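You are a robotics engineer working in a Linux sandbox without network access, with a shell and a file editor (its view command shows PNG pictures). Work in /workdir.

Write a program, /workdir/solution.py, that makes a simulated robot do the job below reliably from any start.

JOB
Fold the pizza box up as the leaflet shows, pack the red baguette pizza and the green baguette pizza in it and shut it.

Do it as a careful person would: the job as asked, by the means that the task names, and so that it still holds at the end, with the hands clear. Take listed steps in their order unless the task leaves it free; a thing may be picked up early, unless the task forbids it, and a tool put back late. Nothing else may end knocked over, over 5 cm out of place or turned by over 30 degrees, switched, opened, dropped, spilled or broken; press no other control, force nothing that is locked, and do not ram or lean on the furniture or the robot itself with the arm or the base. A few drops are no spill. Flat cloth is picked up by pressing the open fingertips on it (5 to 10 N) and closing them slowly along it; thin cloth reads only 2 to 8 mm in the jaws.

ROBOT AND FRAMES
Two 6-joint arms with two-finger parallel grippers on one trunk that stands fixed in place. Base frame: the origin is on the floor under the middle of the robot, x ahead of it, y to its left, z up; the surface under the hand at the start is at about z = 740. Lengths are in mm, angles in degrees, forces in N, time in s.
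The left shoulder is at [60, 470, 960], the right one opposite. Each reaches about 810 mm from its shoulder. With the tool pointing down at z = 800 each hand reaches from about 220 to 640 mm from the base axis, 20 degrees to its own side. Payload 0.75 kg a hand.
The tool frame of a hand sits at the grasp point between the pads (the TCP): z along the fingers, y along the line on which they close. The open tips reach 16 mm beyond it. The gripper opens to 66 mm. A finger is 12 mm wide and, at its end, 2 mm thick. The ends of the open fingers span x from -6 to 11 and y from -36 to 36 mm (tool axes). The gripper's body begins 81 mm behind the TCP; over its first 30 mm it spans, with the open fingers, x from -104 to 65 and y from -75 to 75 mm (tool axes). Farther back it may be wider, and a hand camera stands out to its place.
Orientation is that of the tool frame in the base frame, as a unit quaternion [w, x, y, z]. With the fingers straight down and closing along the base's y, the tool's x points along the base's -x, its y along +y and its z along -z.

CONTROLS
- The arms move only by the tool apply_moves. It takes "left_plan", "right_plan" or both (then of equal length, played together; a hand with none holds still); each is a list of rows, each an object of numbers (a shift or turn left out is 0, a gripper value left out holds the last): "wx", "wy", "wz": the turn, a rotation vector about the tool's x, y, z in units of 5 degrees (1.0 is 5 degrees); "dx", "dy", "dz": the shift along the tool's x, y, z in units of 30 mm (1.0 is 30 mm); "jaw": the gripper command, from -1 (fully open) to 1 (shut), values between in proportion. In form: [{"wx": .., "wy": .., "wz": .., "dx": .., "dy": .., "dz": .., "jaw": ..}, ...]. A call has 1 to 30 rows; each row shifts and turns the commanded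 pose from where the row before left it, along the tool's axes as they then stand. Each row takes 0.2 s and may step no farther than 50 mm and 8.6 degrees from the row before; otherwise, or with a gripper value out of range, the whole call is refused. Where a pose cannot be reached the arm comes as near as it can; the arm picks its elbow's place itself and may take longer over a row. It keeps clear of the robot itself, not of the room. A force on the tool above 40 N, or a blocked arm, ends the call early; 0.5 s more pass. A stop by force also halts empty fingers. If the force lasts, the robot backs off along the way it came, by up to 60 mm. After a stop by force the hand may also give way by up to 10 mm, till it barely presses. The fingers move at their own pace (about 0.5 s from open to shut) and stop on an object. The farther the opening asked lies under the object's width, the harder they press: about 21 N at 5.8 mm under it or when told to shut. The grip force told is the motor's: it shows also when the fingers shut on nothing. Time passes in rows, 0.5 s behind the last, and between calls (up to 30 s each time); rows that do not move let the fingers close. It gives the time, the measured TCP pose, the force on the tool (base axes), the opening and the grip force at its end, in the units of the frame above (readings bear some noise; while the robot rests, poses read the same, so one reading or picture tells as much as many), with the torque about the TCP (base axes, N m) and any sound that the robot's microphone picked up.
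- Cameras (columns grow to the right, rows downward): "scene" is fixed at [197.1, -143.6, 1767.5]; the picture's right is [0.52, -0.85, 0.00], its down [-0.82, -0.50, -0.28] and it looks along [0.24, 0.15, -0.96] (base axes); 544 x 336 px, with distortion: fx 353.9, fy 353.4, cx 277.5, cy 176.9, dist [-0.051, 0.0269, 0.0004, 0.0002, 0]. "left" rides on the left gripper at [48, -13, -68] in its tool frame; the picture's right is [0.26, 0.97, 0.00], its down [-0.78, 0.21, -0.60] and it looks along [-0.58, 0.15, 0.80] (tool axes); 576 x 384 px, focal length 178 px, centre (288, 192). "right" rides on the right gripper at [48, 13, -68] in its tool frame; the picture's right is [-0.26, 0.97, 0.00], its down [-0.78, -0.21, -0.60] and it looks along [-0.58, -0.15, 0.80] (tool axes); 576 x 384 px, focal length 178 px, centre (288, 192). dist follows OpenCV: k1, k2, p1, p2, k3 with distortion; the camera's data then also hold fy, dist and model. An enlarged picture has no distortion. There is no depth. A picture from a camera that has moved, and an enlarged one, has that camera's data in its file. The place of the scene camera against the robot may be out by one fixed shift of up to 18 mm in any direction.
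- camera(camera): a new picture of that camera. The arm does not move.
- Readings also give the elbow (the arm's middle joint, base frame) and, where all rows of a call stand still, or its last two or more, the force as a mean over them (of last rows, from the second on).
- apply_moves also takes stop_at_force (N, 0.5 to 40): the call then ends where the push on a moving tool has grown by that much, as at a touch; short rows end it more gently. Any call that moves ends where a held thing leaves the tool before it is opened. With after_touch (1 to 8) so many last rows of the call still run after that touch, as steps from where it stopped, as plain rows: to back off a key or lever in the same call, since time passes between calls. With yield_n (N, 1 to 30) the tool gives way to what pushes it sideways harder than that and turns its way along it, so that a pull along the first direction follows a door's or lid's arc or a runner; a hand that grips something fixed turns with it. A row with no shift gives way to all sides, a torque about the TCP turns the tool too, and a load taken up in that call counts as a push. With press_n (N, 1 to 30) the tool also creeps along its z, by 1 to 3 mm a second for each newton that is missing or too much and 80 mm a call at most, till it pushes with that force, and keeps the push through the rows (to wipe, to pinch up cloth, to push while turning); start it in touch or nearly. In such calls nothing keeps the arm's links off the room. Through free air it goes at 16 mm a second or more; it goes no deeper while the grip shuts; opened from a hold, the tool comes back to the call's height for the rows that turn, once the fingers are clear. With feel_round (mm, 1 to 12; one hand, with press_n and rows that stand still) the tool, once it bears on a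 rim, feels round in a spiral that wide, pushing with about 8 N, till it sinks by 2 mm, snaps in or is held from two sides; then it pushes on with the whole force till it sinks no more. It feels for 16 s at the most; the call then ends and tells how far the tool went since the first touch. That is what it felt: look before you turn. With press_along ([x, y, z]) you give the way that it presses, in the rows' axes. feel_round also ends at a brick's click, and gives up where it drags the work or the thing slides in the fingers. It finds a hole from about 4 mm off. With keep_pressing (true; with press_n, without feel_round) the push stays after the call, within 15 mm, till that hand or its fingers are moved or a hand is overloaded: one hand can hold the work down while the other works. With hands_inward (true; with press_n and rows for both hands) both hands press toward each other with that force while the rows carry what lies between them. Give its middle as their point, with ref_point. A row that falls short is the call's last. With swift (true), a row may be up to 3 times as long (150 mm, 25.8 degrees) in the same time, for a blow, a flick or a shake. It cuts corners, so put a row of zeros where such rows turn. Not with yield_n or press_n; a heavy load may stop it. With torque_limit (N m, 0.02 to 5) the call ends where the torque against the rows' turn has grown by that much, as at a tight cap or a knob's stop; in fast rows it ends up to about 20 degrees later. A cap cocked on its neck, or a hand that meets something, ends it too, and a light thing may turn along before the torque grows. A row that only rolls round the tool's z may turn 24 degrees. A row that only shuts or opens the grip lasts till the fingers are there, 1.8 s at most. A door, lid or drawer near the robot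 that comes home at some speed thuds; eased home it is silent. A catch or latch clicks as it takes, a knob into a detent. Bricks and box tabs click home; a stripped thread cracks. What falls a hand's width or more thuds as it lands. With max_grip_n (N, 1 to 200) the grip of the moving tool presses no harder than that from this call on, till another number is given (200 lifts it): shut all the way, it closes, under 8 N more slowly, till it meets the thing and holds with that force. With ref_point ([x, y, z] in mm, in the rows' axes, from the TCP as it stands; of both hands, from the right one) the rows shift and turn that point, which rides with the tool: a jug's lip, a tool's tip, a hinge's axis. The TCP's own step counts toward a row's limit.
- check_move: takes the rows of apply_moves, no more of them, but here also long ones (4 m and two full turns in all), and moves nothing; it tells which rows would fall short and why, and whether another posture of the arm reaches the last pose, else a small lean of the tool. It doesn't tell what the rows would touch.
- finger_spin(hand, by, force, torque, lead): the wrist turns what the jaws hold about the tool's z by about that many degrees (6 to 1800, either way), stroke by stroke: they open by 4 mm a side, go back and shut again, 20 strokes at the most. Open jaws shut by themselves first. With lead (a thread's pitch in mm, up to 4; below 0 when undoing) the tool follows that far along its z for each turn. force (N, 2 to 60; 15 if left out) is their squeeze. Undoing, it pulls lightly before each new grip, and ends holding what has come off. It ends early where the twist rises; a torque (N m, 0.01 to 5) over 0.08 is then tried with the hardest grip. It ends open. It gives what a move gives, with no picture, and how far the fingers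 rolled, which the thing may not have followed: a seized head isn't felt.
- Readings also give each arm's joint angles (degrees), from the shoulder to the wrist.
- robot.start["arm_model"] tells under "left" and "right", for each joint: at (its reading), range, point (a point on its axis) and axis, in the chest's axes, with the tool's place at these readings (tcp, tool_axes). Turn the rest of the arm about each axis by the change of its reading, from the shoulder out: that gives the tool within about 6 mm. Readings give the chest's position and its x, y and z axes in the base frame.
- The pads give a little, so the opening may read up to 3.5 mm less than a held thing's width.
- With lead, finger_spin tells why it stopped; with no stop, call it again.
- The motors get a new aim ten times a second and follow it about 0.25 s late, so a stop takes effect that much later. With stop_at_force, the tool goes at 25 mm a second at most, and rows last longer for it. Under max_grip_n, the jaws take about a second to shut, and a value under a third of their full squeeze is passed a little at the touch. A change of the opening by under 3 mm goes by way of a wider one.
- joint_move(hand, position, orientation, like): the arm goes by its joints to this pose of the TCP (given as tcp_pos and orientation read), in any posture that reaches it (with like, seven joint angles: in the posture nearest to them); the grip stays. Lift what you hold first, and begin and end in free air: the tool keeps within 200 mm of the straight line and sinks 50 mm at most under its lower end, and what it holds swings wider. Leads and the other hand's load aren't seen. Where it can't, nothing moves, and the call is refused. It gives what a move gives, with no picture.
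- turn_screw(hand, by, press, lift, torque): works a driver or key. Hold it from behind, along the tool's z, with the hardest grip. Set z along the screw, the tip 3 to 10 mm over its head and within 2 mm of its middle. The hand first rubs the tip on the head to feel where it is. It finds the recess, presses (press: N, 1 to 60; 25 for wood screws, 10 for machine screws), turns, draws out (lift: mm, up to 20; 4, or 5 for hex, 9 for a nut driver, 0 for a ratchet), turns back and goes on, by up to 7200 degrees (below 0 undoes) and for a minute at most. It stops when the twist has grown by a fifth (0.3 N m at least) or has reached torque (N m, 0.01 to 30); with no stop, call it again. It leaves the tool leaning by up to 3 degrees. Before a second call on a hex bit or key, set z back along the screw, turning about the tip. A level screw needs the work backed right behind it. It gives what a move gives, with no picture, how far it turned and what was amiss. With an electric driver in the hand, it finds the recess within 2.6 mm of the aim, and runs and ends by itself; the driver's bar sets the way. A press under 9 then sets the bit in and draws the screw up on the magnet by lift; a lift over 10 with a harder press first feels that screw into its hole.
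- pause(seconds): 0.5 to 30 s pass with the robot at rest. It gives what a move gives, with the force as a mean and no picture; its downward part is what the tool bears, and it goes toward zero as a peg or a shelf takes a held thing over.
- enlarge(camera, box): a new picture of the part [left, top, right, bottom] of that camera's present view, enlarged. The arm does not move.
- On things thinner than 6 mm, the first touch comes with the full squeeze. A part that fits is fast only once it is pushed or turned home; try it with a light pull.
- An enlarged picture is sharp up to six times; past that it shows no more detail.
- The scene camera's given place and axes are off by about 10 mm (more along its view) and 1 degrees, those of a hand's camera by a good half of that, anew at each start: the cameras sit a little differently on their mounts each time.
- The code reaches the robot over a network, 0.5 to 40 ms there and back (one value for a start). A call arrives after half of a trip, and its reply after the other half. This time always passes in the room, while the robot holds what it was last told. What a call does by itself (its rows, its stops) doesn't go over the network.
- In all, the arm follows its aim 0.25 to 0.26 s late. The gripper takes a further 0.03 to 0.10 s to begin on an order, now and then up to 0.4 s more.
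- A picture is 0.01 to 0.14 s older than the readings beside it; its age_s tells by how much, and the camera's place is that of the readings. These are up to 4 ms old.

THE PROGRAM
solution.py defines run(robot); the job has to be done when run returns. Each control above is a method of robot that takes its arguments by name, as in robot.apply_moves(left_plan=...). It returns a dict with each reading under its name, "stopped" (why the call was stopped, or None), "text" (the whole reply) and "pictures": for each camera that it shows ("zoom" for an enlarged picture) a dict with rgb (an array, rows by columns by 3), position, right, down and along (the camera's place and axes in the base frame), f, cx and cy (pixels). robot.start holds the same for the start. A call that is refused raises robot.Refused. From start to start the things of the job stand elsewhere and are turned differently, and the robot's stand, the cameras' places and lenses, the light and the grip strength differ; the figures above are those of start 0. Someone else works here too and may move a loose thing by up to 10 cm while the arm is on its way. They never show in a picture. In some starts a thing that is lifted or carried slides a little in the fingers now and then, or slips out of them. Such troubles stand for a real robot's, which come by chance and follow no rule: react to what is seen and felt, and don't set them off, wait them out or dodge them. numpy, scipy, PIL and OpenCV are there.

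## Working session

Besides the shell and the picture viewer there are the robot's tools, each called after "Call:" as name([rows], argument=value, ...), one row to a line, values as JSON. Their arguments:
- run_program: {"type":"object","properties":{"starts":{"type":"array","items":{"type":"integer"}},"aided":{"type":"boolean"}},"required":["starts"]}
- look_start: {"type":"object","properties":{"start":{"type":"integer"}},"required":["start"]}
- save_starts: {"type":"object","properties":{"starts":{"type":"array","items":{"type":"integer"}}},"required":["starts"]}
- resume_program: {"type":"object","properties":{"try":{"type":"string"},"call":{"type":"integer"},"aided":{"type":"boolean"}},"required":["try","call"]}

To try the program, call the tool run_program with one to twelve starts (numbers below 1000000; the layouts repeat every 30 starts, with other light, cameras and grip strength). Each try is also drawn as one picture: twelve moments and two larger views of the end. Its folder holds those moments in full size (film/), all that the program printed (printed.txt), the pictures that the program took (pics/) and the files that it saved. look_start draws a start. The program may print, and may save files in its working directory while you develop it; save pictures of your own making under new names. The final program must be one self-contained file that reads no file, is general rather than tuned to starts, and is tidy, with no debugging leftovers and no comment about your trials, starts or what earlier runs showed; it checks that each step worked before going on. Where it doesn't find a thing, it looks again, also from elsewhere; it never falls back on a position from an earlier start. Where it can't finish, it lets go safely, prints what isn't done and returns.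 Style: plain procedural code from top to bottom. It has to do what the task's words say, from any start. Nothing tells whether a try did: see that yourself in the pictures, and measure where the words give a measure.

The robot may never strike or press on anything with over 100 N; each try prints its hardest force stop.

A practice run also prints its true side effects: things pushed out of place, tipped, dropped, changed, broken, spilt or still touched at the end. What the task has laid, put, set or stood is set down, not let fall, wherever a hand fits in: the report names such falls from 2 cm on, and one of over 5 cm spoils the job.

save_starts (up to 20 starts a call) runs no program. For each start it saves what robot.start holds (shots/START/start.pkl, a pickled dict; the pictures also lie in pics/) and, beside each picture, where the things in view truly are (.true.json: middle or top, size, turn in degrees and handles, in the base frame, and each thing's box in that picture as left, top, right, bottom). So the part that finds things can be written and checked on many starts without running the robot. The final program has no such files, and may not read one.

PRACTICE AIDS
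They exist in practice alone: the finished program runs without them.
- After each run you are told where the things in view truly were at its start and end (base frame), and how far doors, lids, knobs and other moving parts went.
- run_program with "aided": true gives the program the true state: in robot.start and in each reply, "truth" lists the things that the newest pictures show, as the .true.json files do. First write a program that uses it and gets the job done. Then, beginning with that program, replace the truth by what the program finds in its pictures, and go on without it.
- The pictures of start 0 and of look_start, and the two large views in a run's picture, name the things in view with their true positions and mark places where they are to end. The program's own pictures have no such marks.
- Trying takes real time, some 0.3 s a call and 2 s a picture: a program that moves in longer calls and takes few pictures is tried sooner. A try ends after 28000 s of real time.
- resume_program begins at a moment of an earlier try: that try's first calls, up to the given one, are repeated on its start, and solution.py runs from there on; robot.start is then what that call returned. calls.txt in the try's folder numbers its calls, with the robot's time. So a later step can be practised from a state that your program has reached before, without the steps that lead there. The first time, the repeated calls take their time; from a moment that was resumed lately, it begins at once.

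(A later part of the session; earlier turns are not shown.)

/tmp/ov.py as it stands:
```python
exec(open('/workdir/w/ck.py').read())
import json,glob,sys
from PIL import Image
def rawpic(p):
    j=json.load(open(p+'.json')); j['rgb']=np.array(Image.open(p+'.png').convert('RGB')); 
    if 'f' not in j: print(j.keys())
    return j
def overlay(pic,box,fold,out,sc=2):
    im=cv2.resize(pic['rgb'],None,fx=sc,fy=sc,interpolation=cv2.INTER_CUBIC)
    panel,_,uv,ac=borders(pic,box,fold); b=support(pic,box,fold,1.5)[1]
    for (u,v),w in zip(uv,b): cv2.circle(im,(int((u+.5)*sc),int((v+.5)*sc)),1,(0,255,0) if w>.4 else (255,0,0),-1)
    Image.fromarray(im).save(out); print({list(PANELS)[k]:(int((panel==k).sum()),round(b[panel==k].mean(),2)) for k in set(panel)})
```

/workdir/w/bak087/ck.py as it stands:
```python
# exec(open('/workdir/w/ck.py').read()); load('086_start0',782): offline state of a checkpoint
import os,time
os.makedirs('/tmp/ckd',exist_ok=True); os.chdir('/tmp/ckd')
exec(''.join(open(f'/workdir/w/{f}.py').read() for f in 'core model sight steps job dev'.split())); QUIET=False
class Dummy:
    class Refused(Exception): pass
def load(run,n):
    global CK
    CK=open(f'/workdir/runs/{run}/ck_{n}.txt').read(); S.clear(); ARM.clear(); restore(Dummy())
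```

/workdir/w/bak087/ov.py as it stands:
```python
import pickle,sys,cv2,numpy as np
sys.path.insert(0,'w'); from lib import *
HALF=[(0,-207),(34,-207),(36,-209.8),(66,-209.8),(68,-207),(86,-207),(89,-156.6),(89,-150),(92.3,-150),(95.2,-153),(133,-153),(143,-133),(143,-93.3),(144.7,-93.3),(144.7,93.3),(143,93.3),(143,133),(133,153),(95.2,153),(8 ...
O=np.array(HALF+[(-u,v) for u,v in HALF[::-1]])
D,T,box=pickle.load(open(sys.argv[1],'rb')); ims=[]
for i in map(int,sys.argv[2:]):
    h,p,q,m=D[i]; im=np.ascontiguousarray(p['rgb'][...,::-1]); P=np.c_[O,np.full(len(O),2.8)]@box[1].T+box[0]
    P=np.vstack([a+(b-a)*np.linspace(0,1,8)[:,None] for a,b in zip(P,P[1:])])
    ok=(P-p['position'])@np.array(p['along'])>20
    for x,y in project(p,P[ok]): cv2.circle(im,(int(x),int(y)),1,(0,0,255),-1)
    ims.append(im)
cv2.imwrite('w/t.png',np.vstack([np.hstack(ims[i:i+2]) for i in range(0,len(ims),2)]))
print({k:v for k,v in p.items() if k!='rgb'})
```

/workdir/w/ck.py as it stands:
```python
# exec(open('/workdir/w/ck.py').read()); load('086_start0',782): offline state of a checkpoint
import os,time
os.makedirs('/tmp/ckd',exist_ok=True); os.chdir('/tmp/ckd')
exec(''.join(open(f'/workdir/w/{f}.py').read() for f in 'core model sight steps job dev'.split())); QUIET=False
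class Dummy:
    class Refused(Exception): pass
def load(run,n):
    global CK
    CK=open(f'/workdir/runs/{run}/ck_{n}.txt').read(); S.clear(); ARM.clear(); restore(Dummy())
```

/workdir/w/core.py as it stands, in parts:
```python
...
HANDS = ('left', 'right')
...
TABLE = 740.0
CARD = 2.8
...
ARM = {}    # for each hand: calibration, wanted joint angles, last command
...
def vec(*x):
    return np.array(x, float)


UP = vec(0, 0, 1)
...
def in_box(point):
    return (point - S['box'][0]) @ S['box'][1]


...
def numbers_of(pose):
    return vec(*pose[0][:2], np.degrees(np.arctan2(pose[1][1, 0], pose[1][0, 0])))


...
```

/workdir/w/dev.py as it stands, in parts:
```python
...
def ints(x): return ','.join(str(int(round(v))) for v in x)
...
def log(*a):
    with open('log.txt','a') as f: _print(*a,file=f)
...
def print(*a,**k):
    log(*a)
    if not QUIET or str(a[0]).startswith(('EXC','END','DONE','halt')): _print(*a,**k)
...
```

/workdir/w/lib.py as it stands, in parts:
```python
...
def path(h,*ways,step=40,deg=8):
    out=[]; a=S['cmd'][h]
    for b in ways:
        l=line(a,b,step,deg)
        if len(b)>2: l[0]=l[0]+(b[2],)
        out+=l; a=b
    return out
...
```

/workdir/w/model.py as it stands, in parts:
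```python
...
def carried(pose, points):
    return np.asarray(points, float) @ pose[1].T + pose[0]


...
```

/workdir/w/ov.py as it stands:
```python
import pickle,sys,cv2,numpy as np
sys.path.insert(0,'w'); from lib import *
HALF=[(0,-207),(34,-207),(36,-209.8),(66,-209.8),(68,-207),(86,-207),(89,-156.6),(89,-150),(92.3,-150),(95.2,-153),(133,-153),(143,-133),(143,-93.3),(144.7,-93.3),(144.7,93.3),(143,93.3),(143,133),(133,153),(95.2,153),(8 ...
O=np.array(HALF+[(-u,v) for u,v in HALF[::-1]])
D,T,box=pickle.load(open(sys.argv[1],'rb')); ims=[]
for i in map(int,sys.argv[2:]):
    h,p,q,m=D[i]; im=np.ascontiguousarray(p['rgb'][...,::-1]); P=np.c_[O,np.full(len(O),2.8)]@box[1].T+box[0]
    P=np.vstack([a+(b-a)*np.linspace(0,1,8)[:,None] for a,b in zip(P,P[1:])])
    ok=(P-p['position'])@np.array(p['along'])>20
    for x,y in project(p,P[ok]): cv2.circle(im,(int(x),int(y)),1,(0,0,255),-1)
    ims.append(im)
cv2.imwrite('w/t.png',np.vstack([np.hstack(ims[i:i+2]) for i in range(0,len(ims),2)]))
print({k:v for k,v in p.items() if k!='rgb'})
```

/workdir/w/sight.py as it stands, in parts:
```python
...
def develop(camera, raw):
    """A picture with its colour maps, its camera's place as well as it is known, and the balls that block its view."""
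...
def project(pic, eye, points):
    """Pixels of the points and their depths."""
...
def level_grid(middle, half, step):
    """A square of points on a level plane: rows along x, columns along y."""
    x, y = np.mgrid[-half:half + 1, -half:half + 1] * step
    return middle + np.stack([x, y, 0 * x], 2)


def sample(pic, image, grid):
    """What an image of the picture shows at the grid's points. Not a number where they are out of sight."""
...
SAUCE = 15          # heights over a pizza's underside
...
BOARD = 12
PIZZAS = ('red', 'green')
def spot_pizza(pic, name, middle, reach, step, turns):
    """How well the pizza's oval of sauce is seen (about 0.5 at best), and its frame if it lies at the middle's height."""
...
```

```bash
cd /workdir; cat w/model.py
```

```text
# ---------------------------------------------------------------- the box's panels

def mirrored(half):
    return half + [(-u, v) for u, v in half[::-1]]


def make_panels():
    """For each panel: its parent, the middle of its crease, the way it lies from there, and its flat outline."""
    panels = {
        'base': (None, None, None, mirrored([(91.5, -96.5), (91.5, 96.5)])),
        'front wall': ('base', (0, -96.5), (0, -1), mirrored([(92.3, -150), (92.3, -96.5)])),
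        'wall top': ('front wall', (0, -150), (0, -1), mirrored([(89, -156.6), (89, -150)])),
        'inner wall': ('wall top', (0, -156.6), (0, -1), mirrored(HALF_OUTLINE[1:7])),
        'back wall': ('base', (0, 96.5), (0, 1), mirrored([(92, 96.5), (92, 149.7)])),
        'lid': ('back wall', (0, 149.7), (0, 1), mirrored([(87.2, 149.7), (87.2, 333)])),
        'flap': ('lid', (0, 333), (0, 1), mirrored([(83, 333), (71, 378.5)]))}
    side = [(91.5, -93.3), (144.7, -93.3), (144.7, 93.3), (91.5, 93.3)]
    ear = [(143, 93.3), (143, 133), (133, 153), (95.2, 153), (95.2, 93.3)]
    for s, where in ((-1, 'near'), (1, 'far')):
        panels[where + ' side'] = 'base', (s * 91.5, 0), (s, 0), [(s * u, v) for u, v in side[::s]]
        panels[where + ' wing'] = 'lid', (s * 87.2, 250), (s, 0), [(s * u, v) for u, v in HALF_OUTLINE[25:33][::s]]
        for f, end in ((-1, ' front ear'), (1, ' back ear')):
            panels[where + end] = where + ' side', (s * 119, f * 93.3), (0, f), [(s * u, f * v) for u, v in ear[::s * f]]
    return panels


PANELS = make_panels()


def family(name):
    """A panel and those that hang on it."""
    return [name] + [n for child in PANELS if PANELS[child][0] == name for n in family(child)]


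def crease_frame(name, fold=None):
    """At the middle of a crease: x the way the panel would lie unfolded, z out of the parent's inner face."""
    parent, point, out, _ = PANELS[name]
    return ride(panel_pose(parent, fold), (vec(*point, CARD / 2), np.c_[vec(*out, 0), vec(-out[1], out[0], 0), UP]))


def panel_pose(name, fold=None):
    """Where a panel's flat coordinates lie now, or would lie with some folds changed."""
    parent, point, out, _ = PANELS[name]
    if parent is None:
        return S['box']
    R = turn(vec(out[1], -out[0], 0) * {**S['fold'], **(fold or {})}[name])
    point = vec(*point, CARD / 2)
    return ride(panel_pose(parent, fold), (point - R @ point, R))


def carried(pose, points):
    return np.asarray(points, float) @ pose[1].T + pose[0]


def panel_dots(name, step=10):
    """Points all over a flat panel."""
    outline = np.float32(PANELS[name][3])
    low, high = outline.min(0), outline.max(0)
    us, vs = (np.linspace(a, b, int((b - a) / step) + 2) for a, b in zip(low, high))
    return np.array([(u, v, CARD / 2) for u in us for v in vs if cv2.pointPolygonTest(outline, (u, v), True) > -1])


DOTS = {name: panel_dots(name) for name in PANELS}


# ---------------------------------------------------------------- room to move in
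# Hands, arms and obstacles are sets of balls: rows of x, y, z and radius.

FINGER = [(1.5, 1, 11, 5), (1, 5, -4, 10), (-7, 10, -22, 11), (9, 10, -22, 11), (-14, 16, -50, 15), (14, 16, -50, 15)]
PALM = ([(x, y, -86, 14) for x in (-6, 6) for y in (-62, -40, -20, 0, 20, 40, 62)]
        + [(x, y, z, 2) for x in (-17, 17) for y in (-74, 74) for z in (-74, -98)]
        + [(-5, 0, -118, 36), (42, 0, -135, 24), (-80, 0, -120, 26), (-100, 0, -122, 26), (0, 0, -165, 36)])
FINGERS = 2 * len(FINGER)
PIZZA = [(x, y, 8) for x in (-11, 11) for y in range(-60, 61, 15)]
EASY = 12       # room to spare (mm or degrees) beyond which a plan gets no better
AMPLE = 8       # a merit that needs no bettering


def balls(h, q, opening):
    p, R, elbow, wrist = chain(ARM[h]['root'], q)
    hand = np.array([(x, s * (opening / 2 + y), z, r) for s in (1, -1) for x, y, z, r in FINGER]
                    + PALM + [(52, 13 * SIGN[h], -86, 15)])
    hand[:, :3] = carried((p, R), hand[:, :3])
    return np.r_[hand, np.c_[np.linspace(wrist, elbow, 6), np.full(6, 42)]]


def balls_now(h):
    return balls(h, ARM[h]['q'], S['reply'][h + '_opening'])


def whole_arm(h, q):
    upper = np.linspace(chain(ARM[h]['root'], q)[2], ARM[h]['root'] - UP * 60, 8)
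    return np.r_[balls(h, q, 66), np.c_[upper, np.full(8, 50)]]


def other(h):
    return HANDS[1 - HANDS.index(h)]


def gap(a, b):
    return (cdist(a[:, :3], b[:, :3]) - a[:, 3:] - b[:, 3]).min()


def panel_balls(names, fold=None):
    dots = np.concatenate([carried(panel_pose(n, fold), DOTS[n]) for n in names])
    dots = dots[dots[:, 2] > TABLE + 4]
    return np.c_[dots, np.full(len(dots), 2)]


def low_things():
    pizzas = [np.c_[carried(pizza, PIZZA), np.full(len(PIZZA), 11)] for pizza in S['pizzas'].values()]
    return np.concatenate([np.c_[S['clutter'], np.full((len(S['clutter']), 2), (TABLE + 7, 5))]] + pizzas)


def obstacles(without=()):
    """The box, less some panels, and the other things on the table."""
    box = panel_balls([n for n in PANELS if n == 'base' or n not in without])
    return np.concatenate([box, S['things']] + ([] if 'pizzas' in without else [low_things()]))


def off_plinth(body):
    x, _, z, r = body.T
    return (np.hypot(np.maximum(x - 178, 0), np.maximum(z - 840, 0)) - r).min()


def room(body, things):
    """How far balls are from the table, the robot's own plinth and the things."""
    return min((body[:, 2] - body[:, 3]).min() - TABLE, off_plinth(body), gap(body, things))


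def rate(h, plan, things, spared):
    """Ease (under 0 if impossible), swept balls and first joint angles of a plan.

    A plan is a list of (pose, opening). The arm must stay clear of the things, the fingers only of the spared ones."""
    if max(np.linalg.norm(p - R[:, 2] * HAND_LENGTH - shoulder(h)) for (p, R), _ in plan) > 605:
        return -1, None, None
    steps = plan[:1]
    for (a, _), (b, opening) in zip(plan, plan[1:]):
        n = int(max(np.linalg.norm(b[0] - a[0]) / 70, np.linalg.norm(turn_of(a[1].T @ b[1])) / 20)) + 1
        steps += [(between(a, b, k / n), opening) for k in range(1, n)] + [(b, opening)]
    q, ease, swept, qs = vec(0, 0, 90, 0, 60, 0), EASY, [], []
    for pose, opening in steps:
        q, margin = joints_for(h, pose, q)
        ease = min(ease, margin, abs(q[4]) - 8, 60 - np.abs(q - qs[-1]).max() if qs else EASY)
        if ease <= 0:
            return -1, None, None
        qs.append(q)
    for q, (_, opening) in zip(qs, steps):
        swept.append(balls(h, q, opening))
        fingers, arm = np.split(swept[-1], [FINGERS])
        ease = min(ease, room(arm, things) + 2, gap(fingers, spared) + 4, off_plinth(fingers) - 4)
        if ease <= 0:
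            return -1, None, None
    return ease, np.concatenate(swept), qs[0]


def ranked(options, moving=(), touched=(), also=np.zeros((0, 4))):
    """Options are (hand, cost, plan, anything). Yields (merit, option, balls, joint angles), the best first.

    Postures from which a step has failed count for less."""
    found, things, spared = [], np.r_[obstacles(moving), also], np.r_[obstacles((*moving, *touched)), also]
    for option in sorted(options, key=lambda option: option[1]):
        while found and found[-1][0] >= EASY - option[1]:
            yield found.pop()
        ease, swept, q = rate(option[0], option[2], things, spared)
        if ease > 0:
            ease -= sum(np.abs(q - failed).max() < 4 for failed in S['tried'])
            found = sorted(found + [(ease - option[1], option, swept, q)], key=lambda entry: entry[0])
    yield from found[::-1]


def choose(options, moving, touched=()):
    for entry in ranked(options, moving, touched):
        return entry
    raise Trouble(f'no hand can get at the {moving[0]}')


def backed_off(h, q, rise, back):
    """A posture higher up and back along the fingers, in a list that is empty if there is none."""
    p, R = pose_of(h, q)
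    there, margin = joints_for(h, (p + UP * rise - R[:, 2] * back, R), q)
    return [there] if rise and margin > 2 and np.abs(there - q).max() < 60 else []


def travel(h, goal, opening):
    """Brings the hand to the goal's joint angles, round the box, the things and the other arm."""
    things, start = np.r_[obstacles(), balls_now(other(h)) + (0, 0, 0, 4)], ARM[h]['q']
    free = lambda q: room(balls(h, q, opening), things)
    enough, best = min(25, free(start) - 1, free(goal) - 1), (-np.inf, None)
    for middle, off in product(([], [ARM[h]['park']]), ((0, 0), (60, 0), (25, 60), (130, 0), (60, 110), (220, 0))):
        way = swing(h, *backed_off(h, start, *off), *middle, *backed_off(h, goal, *off), goal, opening=opening)
        best = max(best, (min(free(q) for q, _, _ in way), way), key=lambda entry: entry[0])
        if best[0] >= enough:
            break
    if best[0] < min(enough, 3):
        raise Trouble(f'the {h} hand finds no free way')
    sweep(h, best[1] + [(goal, opening, None)])


def until(done, tries, what):
    """Counts the tries till something is done."""
    for k in range(tries):
        if done():
            return
        yield k
    if not done():
        raise Trouble(what)


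def parked(h):
    return np.abs(ARM[h]['q'] - ARM[h]['park']).max() < 1


def park(*hands):
    for h in hands or sorted(HANDS, key=lambda h: -wanted(h)[0][2]):
        for k in until(lambda: parked(h), 5, f'the {h} hand cannot get clear'):
            ARM[h]['bias'] = np.zeros(6)
            with suppress(Trouble):
                shift(h, UP * 25 - wanted(h)[1][:, 2] * 10) if k else None
            with suppress(Trouble):
                travel(h, ARM[h]['park'], 66)


def placed(frame, point, R, y=0):
    """The pose with axes R that has the lowest end of the fingers, y from their middle, at a point. All in a frame."""
    R = frame[1] @ R
    tip = vec(1.5 - 5.5 * np.clip(6 * R[2, 0], -1, 1), y, 16)
    return carried(frame, point) - R @ tip, R


def moved(pose, by):
    return pose[0] + by, pose[1]


def jaws_along_x(roll, lean, flip):
    """Fingers down and closing along x (the tool's y is flip * x), leaning about x, then rolled toward -x."""
    return rot_y(-roll) @ rot_x(lean) @ axes(-UP, vec(flip, 0, 0))
```

```bash
cd /workdir; sed -n '440,560p' runs/091_start54/log.txt | grep "TRUE\|^check\|^c[0-9]\|moved" | cut -c1-110 | awk '{print}' | sed 's/ns=.*//' ; for s in 31 32 33 35 48 53 56 57 58 59; do grep "^PIZZAS" runs/091_start$s/log.txt | tail -1 | cut -c1-200; done
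```

```text
check (np.float64(0.7325081240637014), np.float64(0.7656449651705175), array([ 0.5,  0.1, -0. ]))
TRUE [431, 93, 741] 0.0 
c789 pack red r-2 433,92,0 q88  !nbe:90/85
the box has been moved
check (np.float64(0.354658717680272), np.float64(0.4663031747507763), array([-0.6,  6. ,  0. ]))
TRUE [434, 91, 741] 0.0 
c815 pack red l-2 436,91,0 q90  !nbe:90/85 fbe:92/85
check (np.float64(0.31688616272175096), np.float64(0.3550651241151988), array([-0.5, 14. ,  0.3]))
TRUE [435, 91, 741] 0.0 
c848 pack red l-2 437,91,0 q89  !fbe:92/85
the box has been moved
check (np.float64(0.2961132444515769), np.float64(0.3904882250063944), array([-1.1, 16.1,  0.3]))
TRUE [437, 91, 741] 0.0 
c874 pack red l-2 440,91,0 q90  !fbe:92/85
check (np.float64(0.2644619968219444), np.float64(0.32879028836424284), array([-1.1, 18.5,  0.3]))
TRUE [441, 91, 741] 0.0 
c903 pack red l-2 443,91,0 q89  !fbe:92/85
check (np.float64(0.28547286916148484), np.float64(0.3157385633272723), array([-0.7, 22.7,  0.4]))
TRUE [441, 91, 741] 0.0 
c929 pack red l-2 444,91,0 q90  !fbe:92/85
check (np.float64(0.2428760470590415), np.float64(0.30864440541144417), array([-1.4, 24.6,  0.3]))
TRUE [445, 90, 741] 0.0 
c955 pack red l-2 447,90,0 q90  !fbe:92/85
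check (np.float64(0.3754105084864262), np.float64(0.3736298729724363), array([ 0.1, -0.8,  0.3]))
TRUE [400, 84, 741] 0.0 
c979 drag  l12 402,84,0 q95  !fbe:92/85
check (np.float64(0.6277634415003902), np.float64(0.6564801566018502), array([ 0.4, -0.9,  0.2]))
TRUE [402, 86, 741] 0.0 
c990 pack green r3 403,85,0 q93  !fbe:92/85
check (np.float64(0.3018314510353098), np.float64(0.33528224543716706), array([-0.6, 28.1,  0.4]))
TRUE [405, 85, 741] 0.0 
c1017 pack red l7 407,85,0 q95  !fbe:91/85
check (np.float64(0.32902205960028147), np.float64(0.3777682485097456), array([-0.1, -2.5,  0.2]))
TRUE [405, 85, 741] 0.0 
c1043 pack green l4 407,85,0 q95  !fbe:91/85
PIZZAS {'red': '4,-28,91', 'green': '2,34,90'} {} [('red', '404,59,752', '1,-28,12', 102), ('gre', '392,121,752', '0,35,12', 101)]
PIZZAS {'red': '-28,-5,0', 'green': '30,-3,0'} {} [('red', '356,84,752', '-30,-2,12', 0), ('gre', '415,86,752', '29,0,12', 1)]
PIZZAS {'red': '30,-2,0', 'green': '-30,0,-2'} {} [('red', '420,96,752', '33,-5,12', 180), ('gre', '360,97,752', '-27,-3,12', -3)]
PIZZAS {'red': '32,5,0', 'green': '-32,4,0'} {} [('red', '433,55,752', '36,5,12', 2), ('gre', '370,52,752', '-27,4,12', 2)]
PIZZAS {'red': '32,5,-180', 'green': '-30,5,-180'} {} [('red', '431,99,752', '29,6,12', -10), ('gre', '370,109,752', '-33,5,12', -10)]
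PIZZAS {'red': '3,-30,93', 'green': '3,34,90'} {} [('red', '407,41,752', '2,-26,12', -78), ('gre', '395,103,752', '0,37,12', -81)]
PIZZAS {'red': '-31,4,1', 'green': '33,0,0'} {} [('red', '353,89,752', '-32,2,12', 180), ('gre', '417,83,752', '32,-3,12', -2)]
PIZZAS {'red': '-30,5,180', 'green': '33,4,180'} {} [('red', '365,116,752', '-36,10,12', -10), ('gre', '428,102,752', '29,8,12', -10)]
PIZZAS {'red': '-33,5,-179', 'green': '33,4,-179'} {} [('red', '370,114,752', '-30,9,12', -9), ('gre', '434,101,752', '35,7,12', -9)]
PIZZAS {'red': '-32,0,-3', 'green': '30,7,0'} {} [('red', '351,80,752', '-35,-3,12', 178), ('gre', '414,87,752', '28,3,12', 1)]
```

```bash
cd /workdir; cat > /tmp/pz1.py <<'E'
exec(open('/tmp/ov.py').read())
import re
for s in (31,32,33,35,48,53,54,55,56,57,58,59):
    run=f'091_start{s}'; L=open(f'/workdir/runs/{run}/log.txt').read()
    cs=[int(x) for x in re.findall(r'BEGIN (\d+) (?:pack|lid)',L)]
    cs=[int(x) for x in re.findall(r'BEGIN (\d+) pack',L)]+[int(x) for x in re.findall(r'BEGIN (\d+) lid',L)][-1:]
    if s==55: cs=cs[:2]
    for c in sorted(set(cs)):
        if c<min(int(x) for x in re.findall(r'BEGIN (\d+) pack',L)): continue
        load(run,c)
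        fs=sorted((int(os.path.basename(f).split('_')[0]),f[:-4]) for f in glob.glob(f'/workdir/runs/{run}/pics/*.png'))
        fs=[f for n,f in fs if c-8<=n<=c]
        print(s,c,[os.path.basename(f) for f in fs])
E
python3 /tmp/pz1.py | head -50
```

```text
31 821 []
31 858 ['852_zoom', '854_zoom']
31 884 ['876_zoom', '877_scene', '881_right', '883_right']
32 798 []
32 833 ['829_zoom', '831_zoom']
32 853 ['850_zoom', '851_scene', '852_zoom', '853_scene']
32 876 ['874_zoom', '875_scene', '876_zoom']
33 781 []
33 816 ['808_zoom', '810_zoom']
33 845 ['838_right']
33 880 ['873_left', '880_zoom']
33 904 ['896_scene', '897_zoom', '898_scene', '901_left', '903_left']
35 751 ['743_zoom', '745_zoom']
35 774 []
35 798 []
48 830 ['824_zoom', '827_zoom']
48 854 ['849_zoom', '851_zoom']
48 874 ['869_zoom', '870_scene', '871_zoom', '872_scene', '873_zoom', '874_scene']
48 898 ['890_right', '892_right']
53 794 []
53 830 ['824_zoom', '826_zoom']
53 855 ['847_zoom', '848_scene', '849_zoom', '850_scene', '853_right', '855_right']
54 789 ['781_zoom']
54 815 []
54 848 ['840_zoom', '841_scene', '842_zoom', '843_scene', '844_zoom', '845_scene', '848_right']
54 874 ['867_right', '869_scene', '870_zoom', '871_scene', '874_left']
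54 903 ['897_zoom', '898_scene', '900_right', '902_scene', '903_zoom']
54 929 ['923_zoom', '924_scene', '926_right', '928_scene', '929_zoom']
54 955 ['954_zoom', '955_scene']
54 990 ['983_scene', '984_zoom', '985_scene', '988_left', '990_left']
54 1017 ['1009_scene', '1010_zoom', '1011_scene', '1014_left', '1016_left']
54 1043 ['1035_scene', '1037_zoom']
55 827 []
55 844 []
56 739 []
56 774 ['767_zoom', '770_zoom']
56 797 ['789_scene', '790_zoom', '791_scene', '792_zoom', '793_scene', '796_right']
57 841 ['834_zoom']
57 867 ['859_zoom']
57 891 ['884_zoom']
58 804 ['796_zoom']
58 828 ['822_zoom', '824_zoom']
58 851 ['843_zoom', '844_scene', '845_zoom', '846_scene', '847_zoom', '848_scene', '851_zoom']
59 769 ['763_zoom', '766_zoom']
59 805 []
59 829 ['826_zoom', '829_right']
```

```bash
cd /workdir; cat > /tmp/chk.py <<'E'
import re,glob,numpy as np
rows=[]
for f in sorted(glob.glob('/workdir/runs/09[01]_start*/log.txt')+glob.glob('/workdir/runs/089_start*/log.txt')):
    L=open(f).read().split('\n')
    for i,l in enumerate(L):
        m=re.match(r'check \(np.float64\(([\d.e-]+)\), np.float64\(([\d.e-]+)\), array\(\[(.*)\]\)',l)
        if m:
            d=[float(x) for x in m.group(3).split(',')]
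            op=next((x for x in L[i:i+4] if re.match(r'c\d+ ',x)),'')
            rows.append((float(m.group(1)),float(m.group(2)),d,'moved' in ' '.join(L[i-2:i]),f.split('/')[3],op[:60]))
print(len(rows), np.percentile([r[1] for r in rows],[1,5,10,25,50,75]))
for r in rows:
    if r[3] or max(map(abs,r[2]))>5: print('%.2f %.2f'%r[:2],*r[2:])
E
python3 /tmp/chk.py; sed -n 1,125p w/steps.py
```

```text
576 [0.37673365 0.6704652  0.73251183 0.8025271  0.88048856 0.94695226]
0.31 0.70 [-0.2, 9.1, 0.5] True 091_start33 c816 pack red l1 400,107,-1 q93 
0.35 0.47 [-0.6, 6.0, 0.0] True 091_start54 c815 pack red l-2 436,91,0 q90  !nbe:90/85 fbe:92/85
0.32 0.36 [-0.5, 14.0, 0.3] False 091_start54 c848 pack red l-2 437,91,0 q89  !fbe:92/85
0.30 0.39 [-1.1, 16.1, 0.3] True 091_start54 c874 pack red l-2 440,91,0 q90  !fbe:92/85
0.26 0.33 [-1.1, 18.5, 0.3] False 091_start54 c903 pack red l-2 443,91,0 q89  !fbe:92/85
0.29 0.32 [-0.7, 22.7, 0.4] False 091_start54 c929 pack red l-2 444,91,0 q90  !fbe:92/85
0.24 0.31 [-1.4, 24.6, 0.3] False 091_start54 c955 pack red l-2 447,90,0 q90  !fbe:92/85
0.30 0.34 [-0.6, 28.1, 0.4] False 091_start54 c1017 pack red l7 407,85,0 q95  !fbe:91/85


# ---------------------------------------------------------------- working with force

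def settle_on(h, pose, way_in):
    """Comes to a pose in free air from a short way off, and corrects what the soft arm lacks."""
    move(h, moved(pose, way_in))
    trim(h)
    move(h, pose, rows=2)
    trim(h)


def bear(h, *steps, **options):
    """Goes through steps of (pose, opening, push, rows), then learns how far the push was out."""
    a, way = ARM[h], None
    for pose, opening, push, rows in steps:
        way = line(h, pose, opening, push + a['extra'], rows, way)
    go(**{h: way}, **options)
    a['extra'] = np.clip(a['extra'] + 0.7 * (push + force(h)), -12, 12)


def follow(each=1, most=22, rows=2, **steps):
    """Takes hands through steps of (pose, opening, push), making up for the arms' lag after every few."""
    for i in range(0, max(map(len, steps.values())), each):
        ways = dict.fromkeys(steps)
        for h in steps:
            for pose, opening, push in steps[h][i:i + each]:
                ways[h] = line(h, pose, opening, push, rows, ways[h])
        go(**ways)
        for h in steps:
            a = ARM[h]
            a['bias'] = np.clip(a['bias'] + 0.6 * (a['q'] - a['offset'] - motor_joints(h)), -3, 3)
            watch(h)
            if np.linalg.norm(force(h) + a['push']) > most:
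                raise Trouble(f'the {h} hand is caught')


def watch(h, tag=''):
    pass


def dwell(seconds):
    note(S['robot'].pause(seconds=seconds))


def relax(h):
    """Takes all push off the hand."""
    ARM[h]['extra'] = np.zeros(3)
    shift(h, UP * 2, push=np.zeros(3), rows=2)


def withdraw():
    """Lets go, and draws the hands that are low down back along their fingers. A hand that pins the box goes last."""
    for h in sorted(HANDS, key=lambda h: -S['reply'][h + '_opening']):
        if wanted(h)[0][2] < TABLE + 260 and not parked(h):
            try:
                relax(h)
                move(h, wanted(h), opening=66 * (S['reply'][h + '_opening'] > 1), rows=3, max_grip_n=200)
                shift(h, UP * 10 - wanted(h)[1][:, 2] * 45, rows=4)
                shift(h, UP * 30)
            except (Trouble, S['robot'].Refused) as trouble:
                print(trouble)


def join_in(h, hover, opening, tip=(1.5, 0, 16)):
    """Brings a hand over its work."""
    ARM[h]['tip'] = vec(*tip)
    S['tried'].append(hover)
    travel(h, hover, opening)


def approach(*how):
    """Brings the first hand of a step over the box, and makes sure that the box is still where it was."""
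    join_in(*how)
    check_unmoved()


def holding_options(h):
    for u, v in product((-50, 0, 50), (-60, -20, 20, 60)):
        for lean, heading in [(0, 0)] + list(product((20, 35, 48), range(30, 181, 30))):
            for roll in (0, 90, 180, 270):
                R = rot_z(-SIGN[h] * heading) @ rot_y(lean) @ axes(-UP, rot_z(roll)[:, 1])
                pose = placed((box_point(u, v, CARD), np.eye(3)), np.zeros(3), R)
                yield h, lean / 25 + np.hypot(u, v) / 100, [(moved(pose, -R[:, 2] * 45), 0), (pose, 0)], None


def choose_pair(options, moving, touched=(), also=np.zeros((0, 4))):
    """Picks one of a hand's options, and a place out of its way where the other hand pins the base to the table."""
    holders, best = {}, None
    for work in islice(ranked(options, moving, touched), 24):
        if best and best[0] >= work[0]:
            break
        h = other(work[1][0])
        holders[h], entries = tee(holders.get(h) or ranked(holding_options(h)))
        for hold in entries:
            if best and best[0] >= min(work[0], hold[0]):
                break
            apart = gap(hold[2][-len(balls_now(h)):], np.r_[work[2], also])
            total = min(work[0], hold[0], apart / 3)
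            if apart > 8 and (best is None or total > best[0]):
                best = total, work, hold
    if best is None:
        raise Trouble(f'the hands cannot both get at the {moving[0]}')
    return best


def hold_base(hold):
    _, (h, _, (_, (pose, _)), _), _, hover = hold
    approach(h, hover, 0)
    settle_on(h, moved(pose, UP * 4), -pose[1][:, 2] * 8)
    bear(h, (pose, None, -UP * 2, 2), (pose, None, -UP * 12, 2))
    bear(h, (pose, None, -UP * 22, 2))
    bear(h, (pose, None, -UP * 22, 1))
    watch(h, 'holds')


def stop_holding(h):
    relax(h)
    shift(h, UP * 6 - wanted(h)[1][:, 2] * 45)


# ---------------------------------------------------------------- creasing with one hand
# One finger pins the card behind the crease. The other grips the panel's cut edge, and the hand rolls back.

LENGTH = {'side': 53.2, 'wing': 45.6, 'flap': 45.5, 'wall': 51.5}
```

```bash
cd /workdir; cat > /tmp/pz2.py <<'E'
exec(open('/tmp/ov.py').read())
import re
def sections(pic,name,pizza):
    g=carried(pizza,level_grid(UP*SAUCE,60,1)[46:75])
    hue,warmth=(sample(pic,pic[k],g) for k in ('hue','warmth'))
    ref=np.nanmedian(sample(pic,pic['hue'],level_grid(pizza[0],50,2)))
    hue-=ref
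    sauce=np.clip((-hue-0.1)/0.1 if name=='red' else (hue-0.3*np.maximum(warmth-0.15,0)-0.04)/0.07,0,1)
    return ' '.join('%.2f'%np.nanmean(p) for p in np.array_split(sauce,4,1))
for s in map(int,sys.argv[1:]):
    run=f'091_start{s}'; L=open(f'/workdir/runs/{run}/log.txt').read()
    c=[int(x) for x in re.findall(r'BEGIN (\d+) pack',L)][0]
    load(run,c)
    for h in HANDS: ARM[h]['q']=ARM[h]['park']
    fs=sorted((int(os.path.basename(f).split('_')[0]),f[:-4]) for f in glob.glob(f'/workdir/runs/{run}/pics/*.png'))
    fs=[f for n,f in fs if n>=c-10][:60 if s!=55 else 40]
    for a,b in zip(fs,fs[1:]):
        if a.endswith('scene') and b.endswith('zoom'):
            pa,pb=develop('scene',rawpic(a)),develop('scene',rawpic(b))
            for name in PIZZAS:
                m,p=spot_pizza(pa,name,vec(430,0,TABLE+BOARD),480,3,range(0,180,9))
                if m>0.15:
                    mid=vec(*p[0][:2],TABLE+(CARD if np.abs(in_box(p[0])).max()<90 else BOARD))
                    uv=project(pb,pb['eye'],mid[None])[0][0]
                    if abs(uv[0]-272)>60: continue
                    m2,p2=spot_pizza(pb,name,mid,24,1,numbers_of(p)[2]+np.arange(-12,13))
                    print(s,os.path.basename(a),name,'%.2f %.2f'%(m,m2),ints(numbers_of(p2)),ints(in_box(p2[0])[:2]),sections(pb,name,p2))
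E
(python3 /tmp/pz2.py 31 32 33 35 48 55 > /tmp/a.txt 2>&1 &  python3 /tmp/pz2.py 53 54 56 57 58 59 > /tmp/b.txt 2>&1; wait); cat /tmp/a.txt /tmp/b.txt | grep -v Warn | grep -v "return ' '"
```

```text
31 873_scene red 0.42 0.59 491,-153,91 78,-225 0.53 0.54 0.56 0.53
31 875_scene green 0.63 0.62 488,-222,86 81,-294 0.54 0.57 0.58 0.59
31 899_scene red 0.40 0.57 433,50,86 3,-27 0.53 0.54 0.54 0.50
31 901_scene green 0.62 0.61 488,-222,86 81,-294 0.53 0.57 0.57 0.58
31 936_scene red 0.41 0.57 407,59,102 -23,-20 0.53 0.53 0.54 0.51
31 938_scene green 0.56 0.60 394,120,101 -41,39 0.52 0.55 0.56 0.58
31 940_scene green 0.56 0.62 393,120,101 -42,39 0.53 0.58 0.58 0.60
32 851_scene red 0.33 0.58 573,-184,99 174,-256 0.49 0.55 0.55 0.53
32 853_scene green 0.54 0.61 567,-116,94 161,-189 0.58 0.56 0.57 0.55
32 875_scene red 0.37 0.55 401,89,173 -27,-4 0.47 0.53 0.52 0.50
32 877_scene green 0.55 0.61 567,-116,94 161,-189 0.57 0.56 0.56 0.54
32 906_scene red 0.39 0.56 358,81,0 -69,-17 0.51 0.53 0.53 0.50
32 908_scene green 0.54 0.61 545,-139,76 141,-215 0.56 0.56 0.57 0.55
32 930_scene red 0.39 0.56 358,81,0 -69,-17 0.51 0.52 0.52 0.49
32 930_scene green 0.52 0.60 416,83,0 -12,-9 0.54 0.56 0.55 0.57
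32 932_scene red 0.39 0.56 358,81,0 -69,-17 0.51 0.52 0.53 0.50
32 932_scene green 0.52 0.60 416,83,0 -12,-9 0.54 0.56 0.55 0.57
33 829_scene red 0.43 0.59 452,-128,92 66,-207 0.53 0.54 0.56 0.54
33 831_scene green 0.62 0.62 450,-197,87 70,-276 0.54 0.58 0.58 0.61
33 853_scene red 0.40 0.57 419,-53,81 27,-135 0.53 0.52 0.53 0.50
33 855_scene green 0.63 0.62 450,-197,87 70,-276 0.53 0.58 0.57 0.60
33 894_scene red 0.41 0.58 417,-52,81 25,-135 0.52 0.54 0.55 0.52
33 896_scene green 0.63 0.62 450,-197,87 70,-276 0.53 0.58 0.57 0.60
33 918_scene red 0.40 0.57 432,105,-1 26,23 0.50 0.54 0.53 0.51
33 920_scene green 0.62 0.62 450,-197,87 70,-276 0.54 0.58 0.57 0.60
33 954_scene red 0.40 0.57 417,99,0 12,16 0.50 0.54 0.53 0.51
33 954_scene green 0.62 0.62 357,100,-2 -48,12 0.55 0.57 0.58 0.61
33 956_scene red 0.40 0.57 417,99,0 12,16 0.50 0.54 0.53 0.51
33 956_scene green 0.62 0.62 357,100,-2 -48,12 0.55 0.58 0.57 0.61
35 802_scene red 0.32 0.59 340,-296,105 -71,-342 0.54 0.55 0.56 0.53
35 804_scene green 0.51 0.61 353,-364,100 -61,-411 0.53 0.57 0.58 0.59
35 826_scene red 0.30 0.57 429,55,2 32,5 0.52 0.53 0.54 0.50
35 828_scene green 0.53 0.61 353,-364,100 -61,-411 0.52 0.56 0.57 0.58
35 849_scene red 0.28 0.57 429,55,2 32,5 0.52 0.54 0.53 0.49
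35 849_scene green 0.49 0.61 365,52,2 -32,4 0.55 0.56 0.56 0.58
35 851_scene red 0.28 0.57 429,55,2 32,5 0.52 0.53 0.53 0.49
35 851_scene green 0.48 0.61 365,52,2 -32,4 0.55 0.56 0.56 0.57
48 870_scene red 0.30 0.59 361,-152,83 5,-253 0.53 0.55 0.56 0.55
48 872_scene green 0.55 0.62 348,-219,78 5,-322 0.54 0.58 0.58 0.61
48 907_scene red 0.30 0.58 434,97,170 32,5 0.50 0.54 0.55 0.51
48 909_scene green 0.56 0.62 348,-219,78 5,-322 0.53 0.57 0.57 0.60
48 927_scene red 0.30 0.57 435,98,170 33,6 0.51 0.54 0.54 0.53
48 929_scene green 0.55 0.61 369,-201,73 22,-300 0.53 0.57 0.56 0.61
48 951_scene red 0.30 0.57 434,97,170 32,5 0.49 0.54 0.55 0.51
48 953_scene green 0.56 0.62 373,109,170 -30,5 0.59 0.57 0.58 0.58
48 955_scene red 0.31 0.49 435,100,169 33,8 0.45 0.49 0.48 0.36
55 878_scene red 0.36 0.41 294,498,114 -217,410 0.18 1.00 0.46 0.00
55 895_scene red 0.36 0.41 294,498,114 -217,410 0.18 1.00 0.46 0.00
55 912_scene red 0.36 0.41 294,498,114 -217,410 0.18 1.00 0.46 0.00
55 929_scene red 0.36 0.41 294,498,114 -217,410 0.18 1.00 0.46 0.00
55 946_scene red 0.36 0.41 294,498,114 -217,410 0.18 1.00 0.46 0.00
55 963_scene red 0.36 0.41 294,498,114 -217,410 0.18 1.00 0.46 0.00
53 846_scene red 0.34 0.58 487,-231,124 107,-312 0.52 0.53 0.54 0.52
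53 848_scene green 0.57 0.60 522,-290,119 146,-369 0.53 0.57 0.56 0.58
53 871_scene red 0.33 0.56 401,56,86 2,-31 0.49 0.54 0.53 0.51
53 873_scene green 0.56 0.60 522,-290,119 146,-369 0.53 0.56 0.56 0.57
53 907_scene red 0.33 0.56 409,38,102 11,-49 0.48 0.54 0.53 0.50
53 909_scene green 0.54 0.60 398,101,99 -4,13 0.57 0.56 0.56 0.53
54 841_scene red 0.19 0.58 496,-147,113 65,-239 0.50 0.52 0.54 0.53
54 841_scene green 0.44 0.61 520,-211,108 89,-303 0.52 0.56 0.56 0.59
54 843_scene red 0.19 0.58 497,-146,113 66,-238 0.51 0.53 0.54 0.53
54 843_scene green 0.42 0.61 520,-211,108 89,-303 0.52 0.57 0.56 0.59
54 869_scene green 0.43 0.60 520,-211,108 89,-303 0.52 0.56 0.56 0.58
54 902_scene green 0.43 0.60 520,-211,108 89,-303 0.52 0.56 0.56 0.58
54 928_scene green 0.41 0.60 520,-211,108 89,-303 0.52 0.56 0.56 0.58
54 955_scene red 0.25 0.49 469,83,0 38,-9 0.40 0.57 0.55 0.48
54 957_scene green 0.42 0.60 520,-211,108 89,-303 0.52 0.56 0.56 0.58
54 983_scene green 0.43 0.60 520,-211,108 89,-303 0.52 0.56 0.56 0.58
56 789_scene red 0.38 0.59 516,-250,103 122,-340 0.52 0.56 0.56 0.53
56 791_scene green 0.55 0.61 504,-183,99 107,-273 0.58 0.57 0.57 0.55
56 813_scene red 0.43 0.58 378,102,-2 -30,6 0.51 0.55 0.54 0.52
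56 815_scene green 0.56 0.61 504,-183,99 107,-273 0.57 0.57 0.57 0.55
56 848_scene red 0.45 0.58 354,91,0 -54,-6 0.52 0.54 0.53 0.52
56 848_scene green 0.53 0.61 418,86,-1 10,-8 0.55 0.57 0.56 0.57
56 850_scene red 0.44 0.58 354,91,0 -54,-6 0.52 0.55 0.53 0.52
56 850_scene green 0.54 0.61 418,86,-1 10,-8 0.55 0.57 0.55 0.57
57 878_scene red 0.37 0.58 383,-92,102 21,-191 0.52 0.55 0.55 0.52
57 878_scene green 0.56 0.62 393,-160,98 44,-256 0.55 0.58 0.58 0.59
57 880_scene red 0.37 0.58 382,-92,102 20,-191 0.51 0.54 0.55 0.53
57 880_scene green 0.57 0.61 393,-160,98 44,-256 0.54 0.57 0.57 0.58
57 915_scene red 0.38 0.56 369,110,169 -31,5 0.48 0.54 0.54 0.50
57 917_scene green 0.57 0.60 392,-160,98 43,-256 0.53 0.57 0.57 0.58
57 939_scene red 0.38 0.56 369,110,169 -31,5 0.48 0.53 0.53 0.49
57 939_scene green 0.52 0.60 431,96,169 33,3 0.56 0.55 0.57 0.55
57 941_scene red 0.38 0.56 369,110,169 -31,5 0.47 0.53 0.53 0.49
57 941_scene green 0.50 0.60 431,97,169 32,4 0.56 0.55 0.56 0.54
57 943_scene green 0.51 0.54 432,100,170 33,7 0.53 0.57 0.57 0.36
58 844_scene red 0.33 0.59 402,-95,94 37,-192 0.53 0.55 0.56 0.54
58 846_scene green 0.60 0.63 403,-163,89 50,-258 0.56 0.59 0.58 0.61
58 881_scene red 0.36 0.58 367,111,171 -32,5 0.51 0.55 0.55 0.53
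58 883_scene green 0.61 0.62 403,-163,89 50,-258 0.55 0.58 0.57 0.60
58 905_scene red 0.36 0.58 367,111,171 -32,5 0.50 0.55 0.55 0.53
58 905_scene green 0.60 0.63 431,99,170 33,5 0.61 0.58 0.59 0.57
58 907_scene green 0.60 0.63 431,99,171 33,5 0.60 0.58 0.58 0.58
59 811_scene red 0.34 0.59 559,-248,75 156,-350 0.51 0.54 0.56 0.54
59 813_scene green 0.55 0.61 537,-313,70 133,-415 0.51 0.57 0.58 0.61
59 846_scene red 0.35 0.58 369,102,-2 -31,1 0.54 0.55 0.55 0.52
59 848_scene green 0.56 0.61 537,-313,70 133,-415 0.51 0.57 0.57 0.61
59 882_scene red 0.36 0.58 354,83,-2 -46,-18 0.52 0.55 0.54 0.51
59 882_scene green 0.58 0.62 416,91,1 16,-10 0.55 0.58 0.58 0.58
59 884_scene red 0.36 0.58 354,83,-2 -46,-18 0.53 0.55 0.54 0.52
59 884_scene green 0.59 0.62 416,91,1 16,-10 0.54 0.58 0.58 0.58
```

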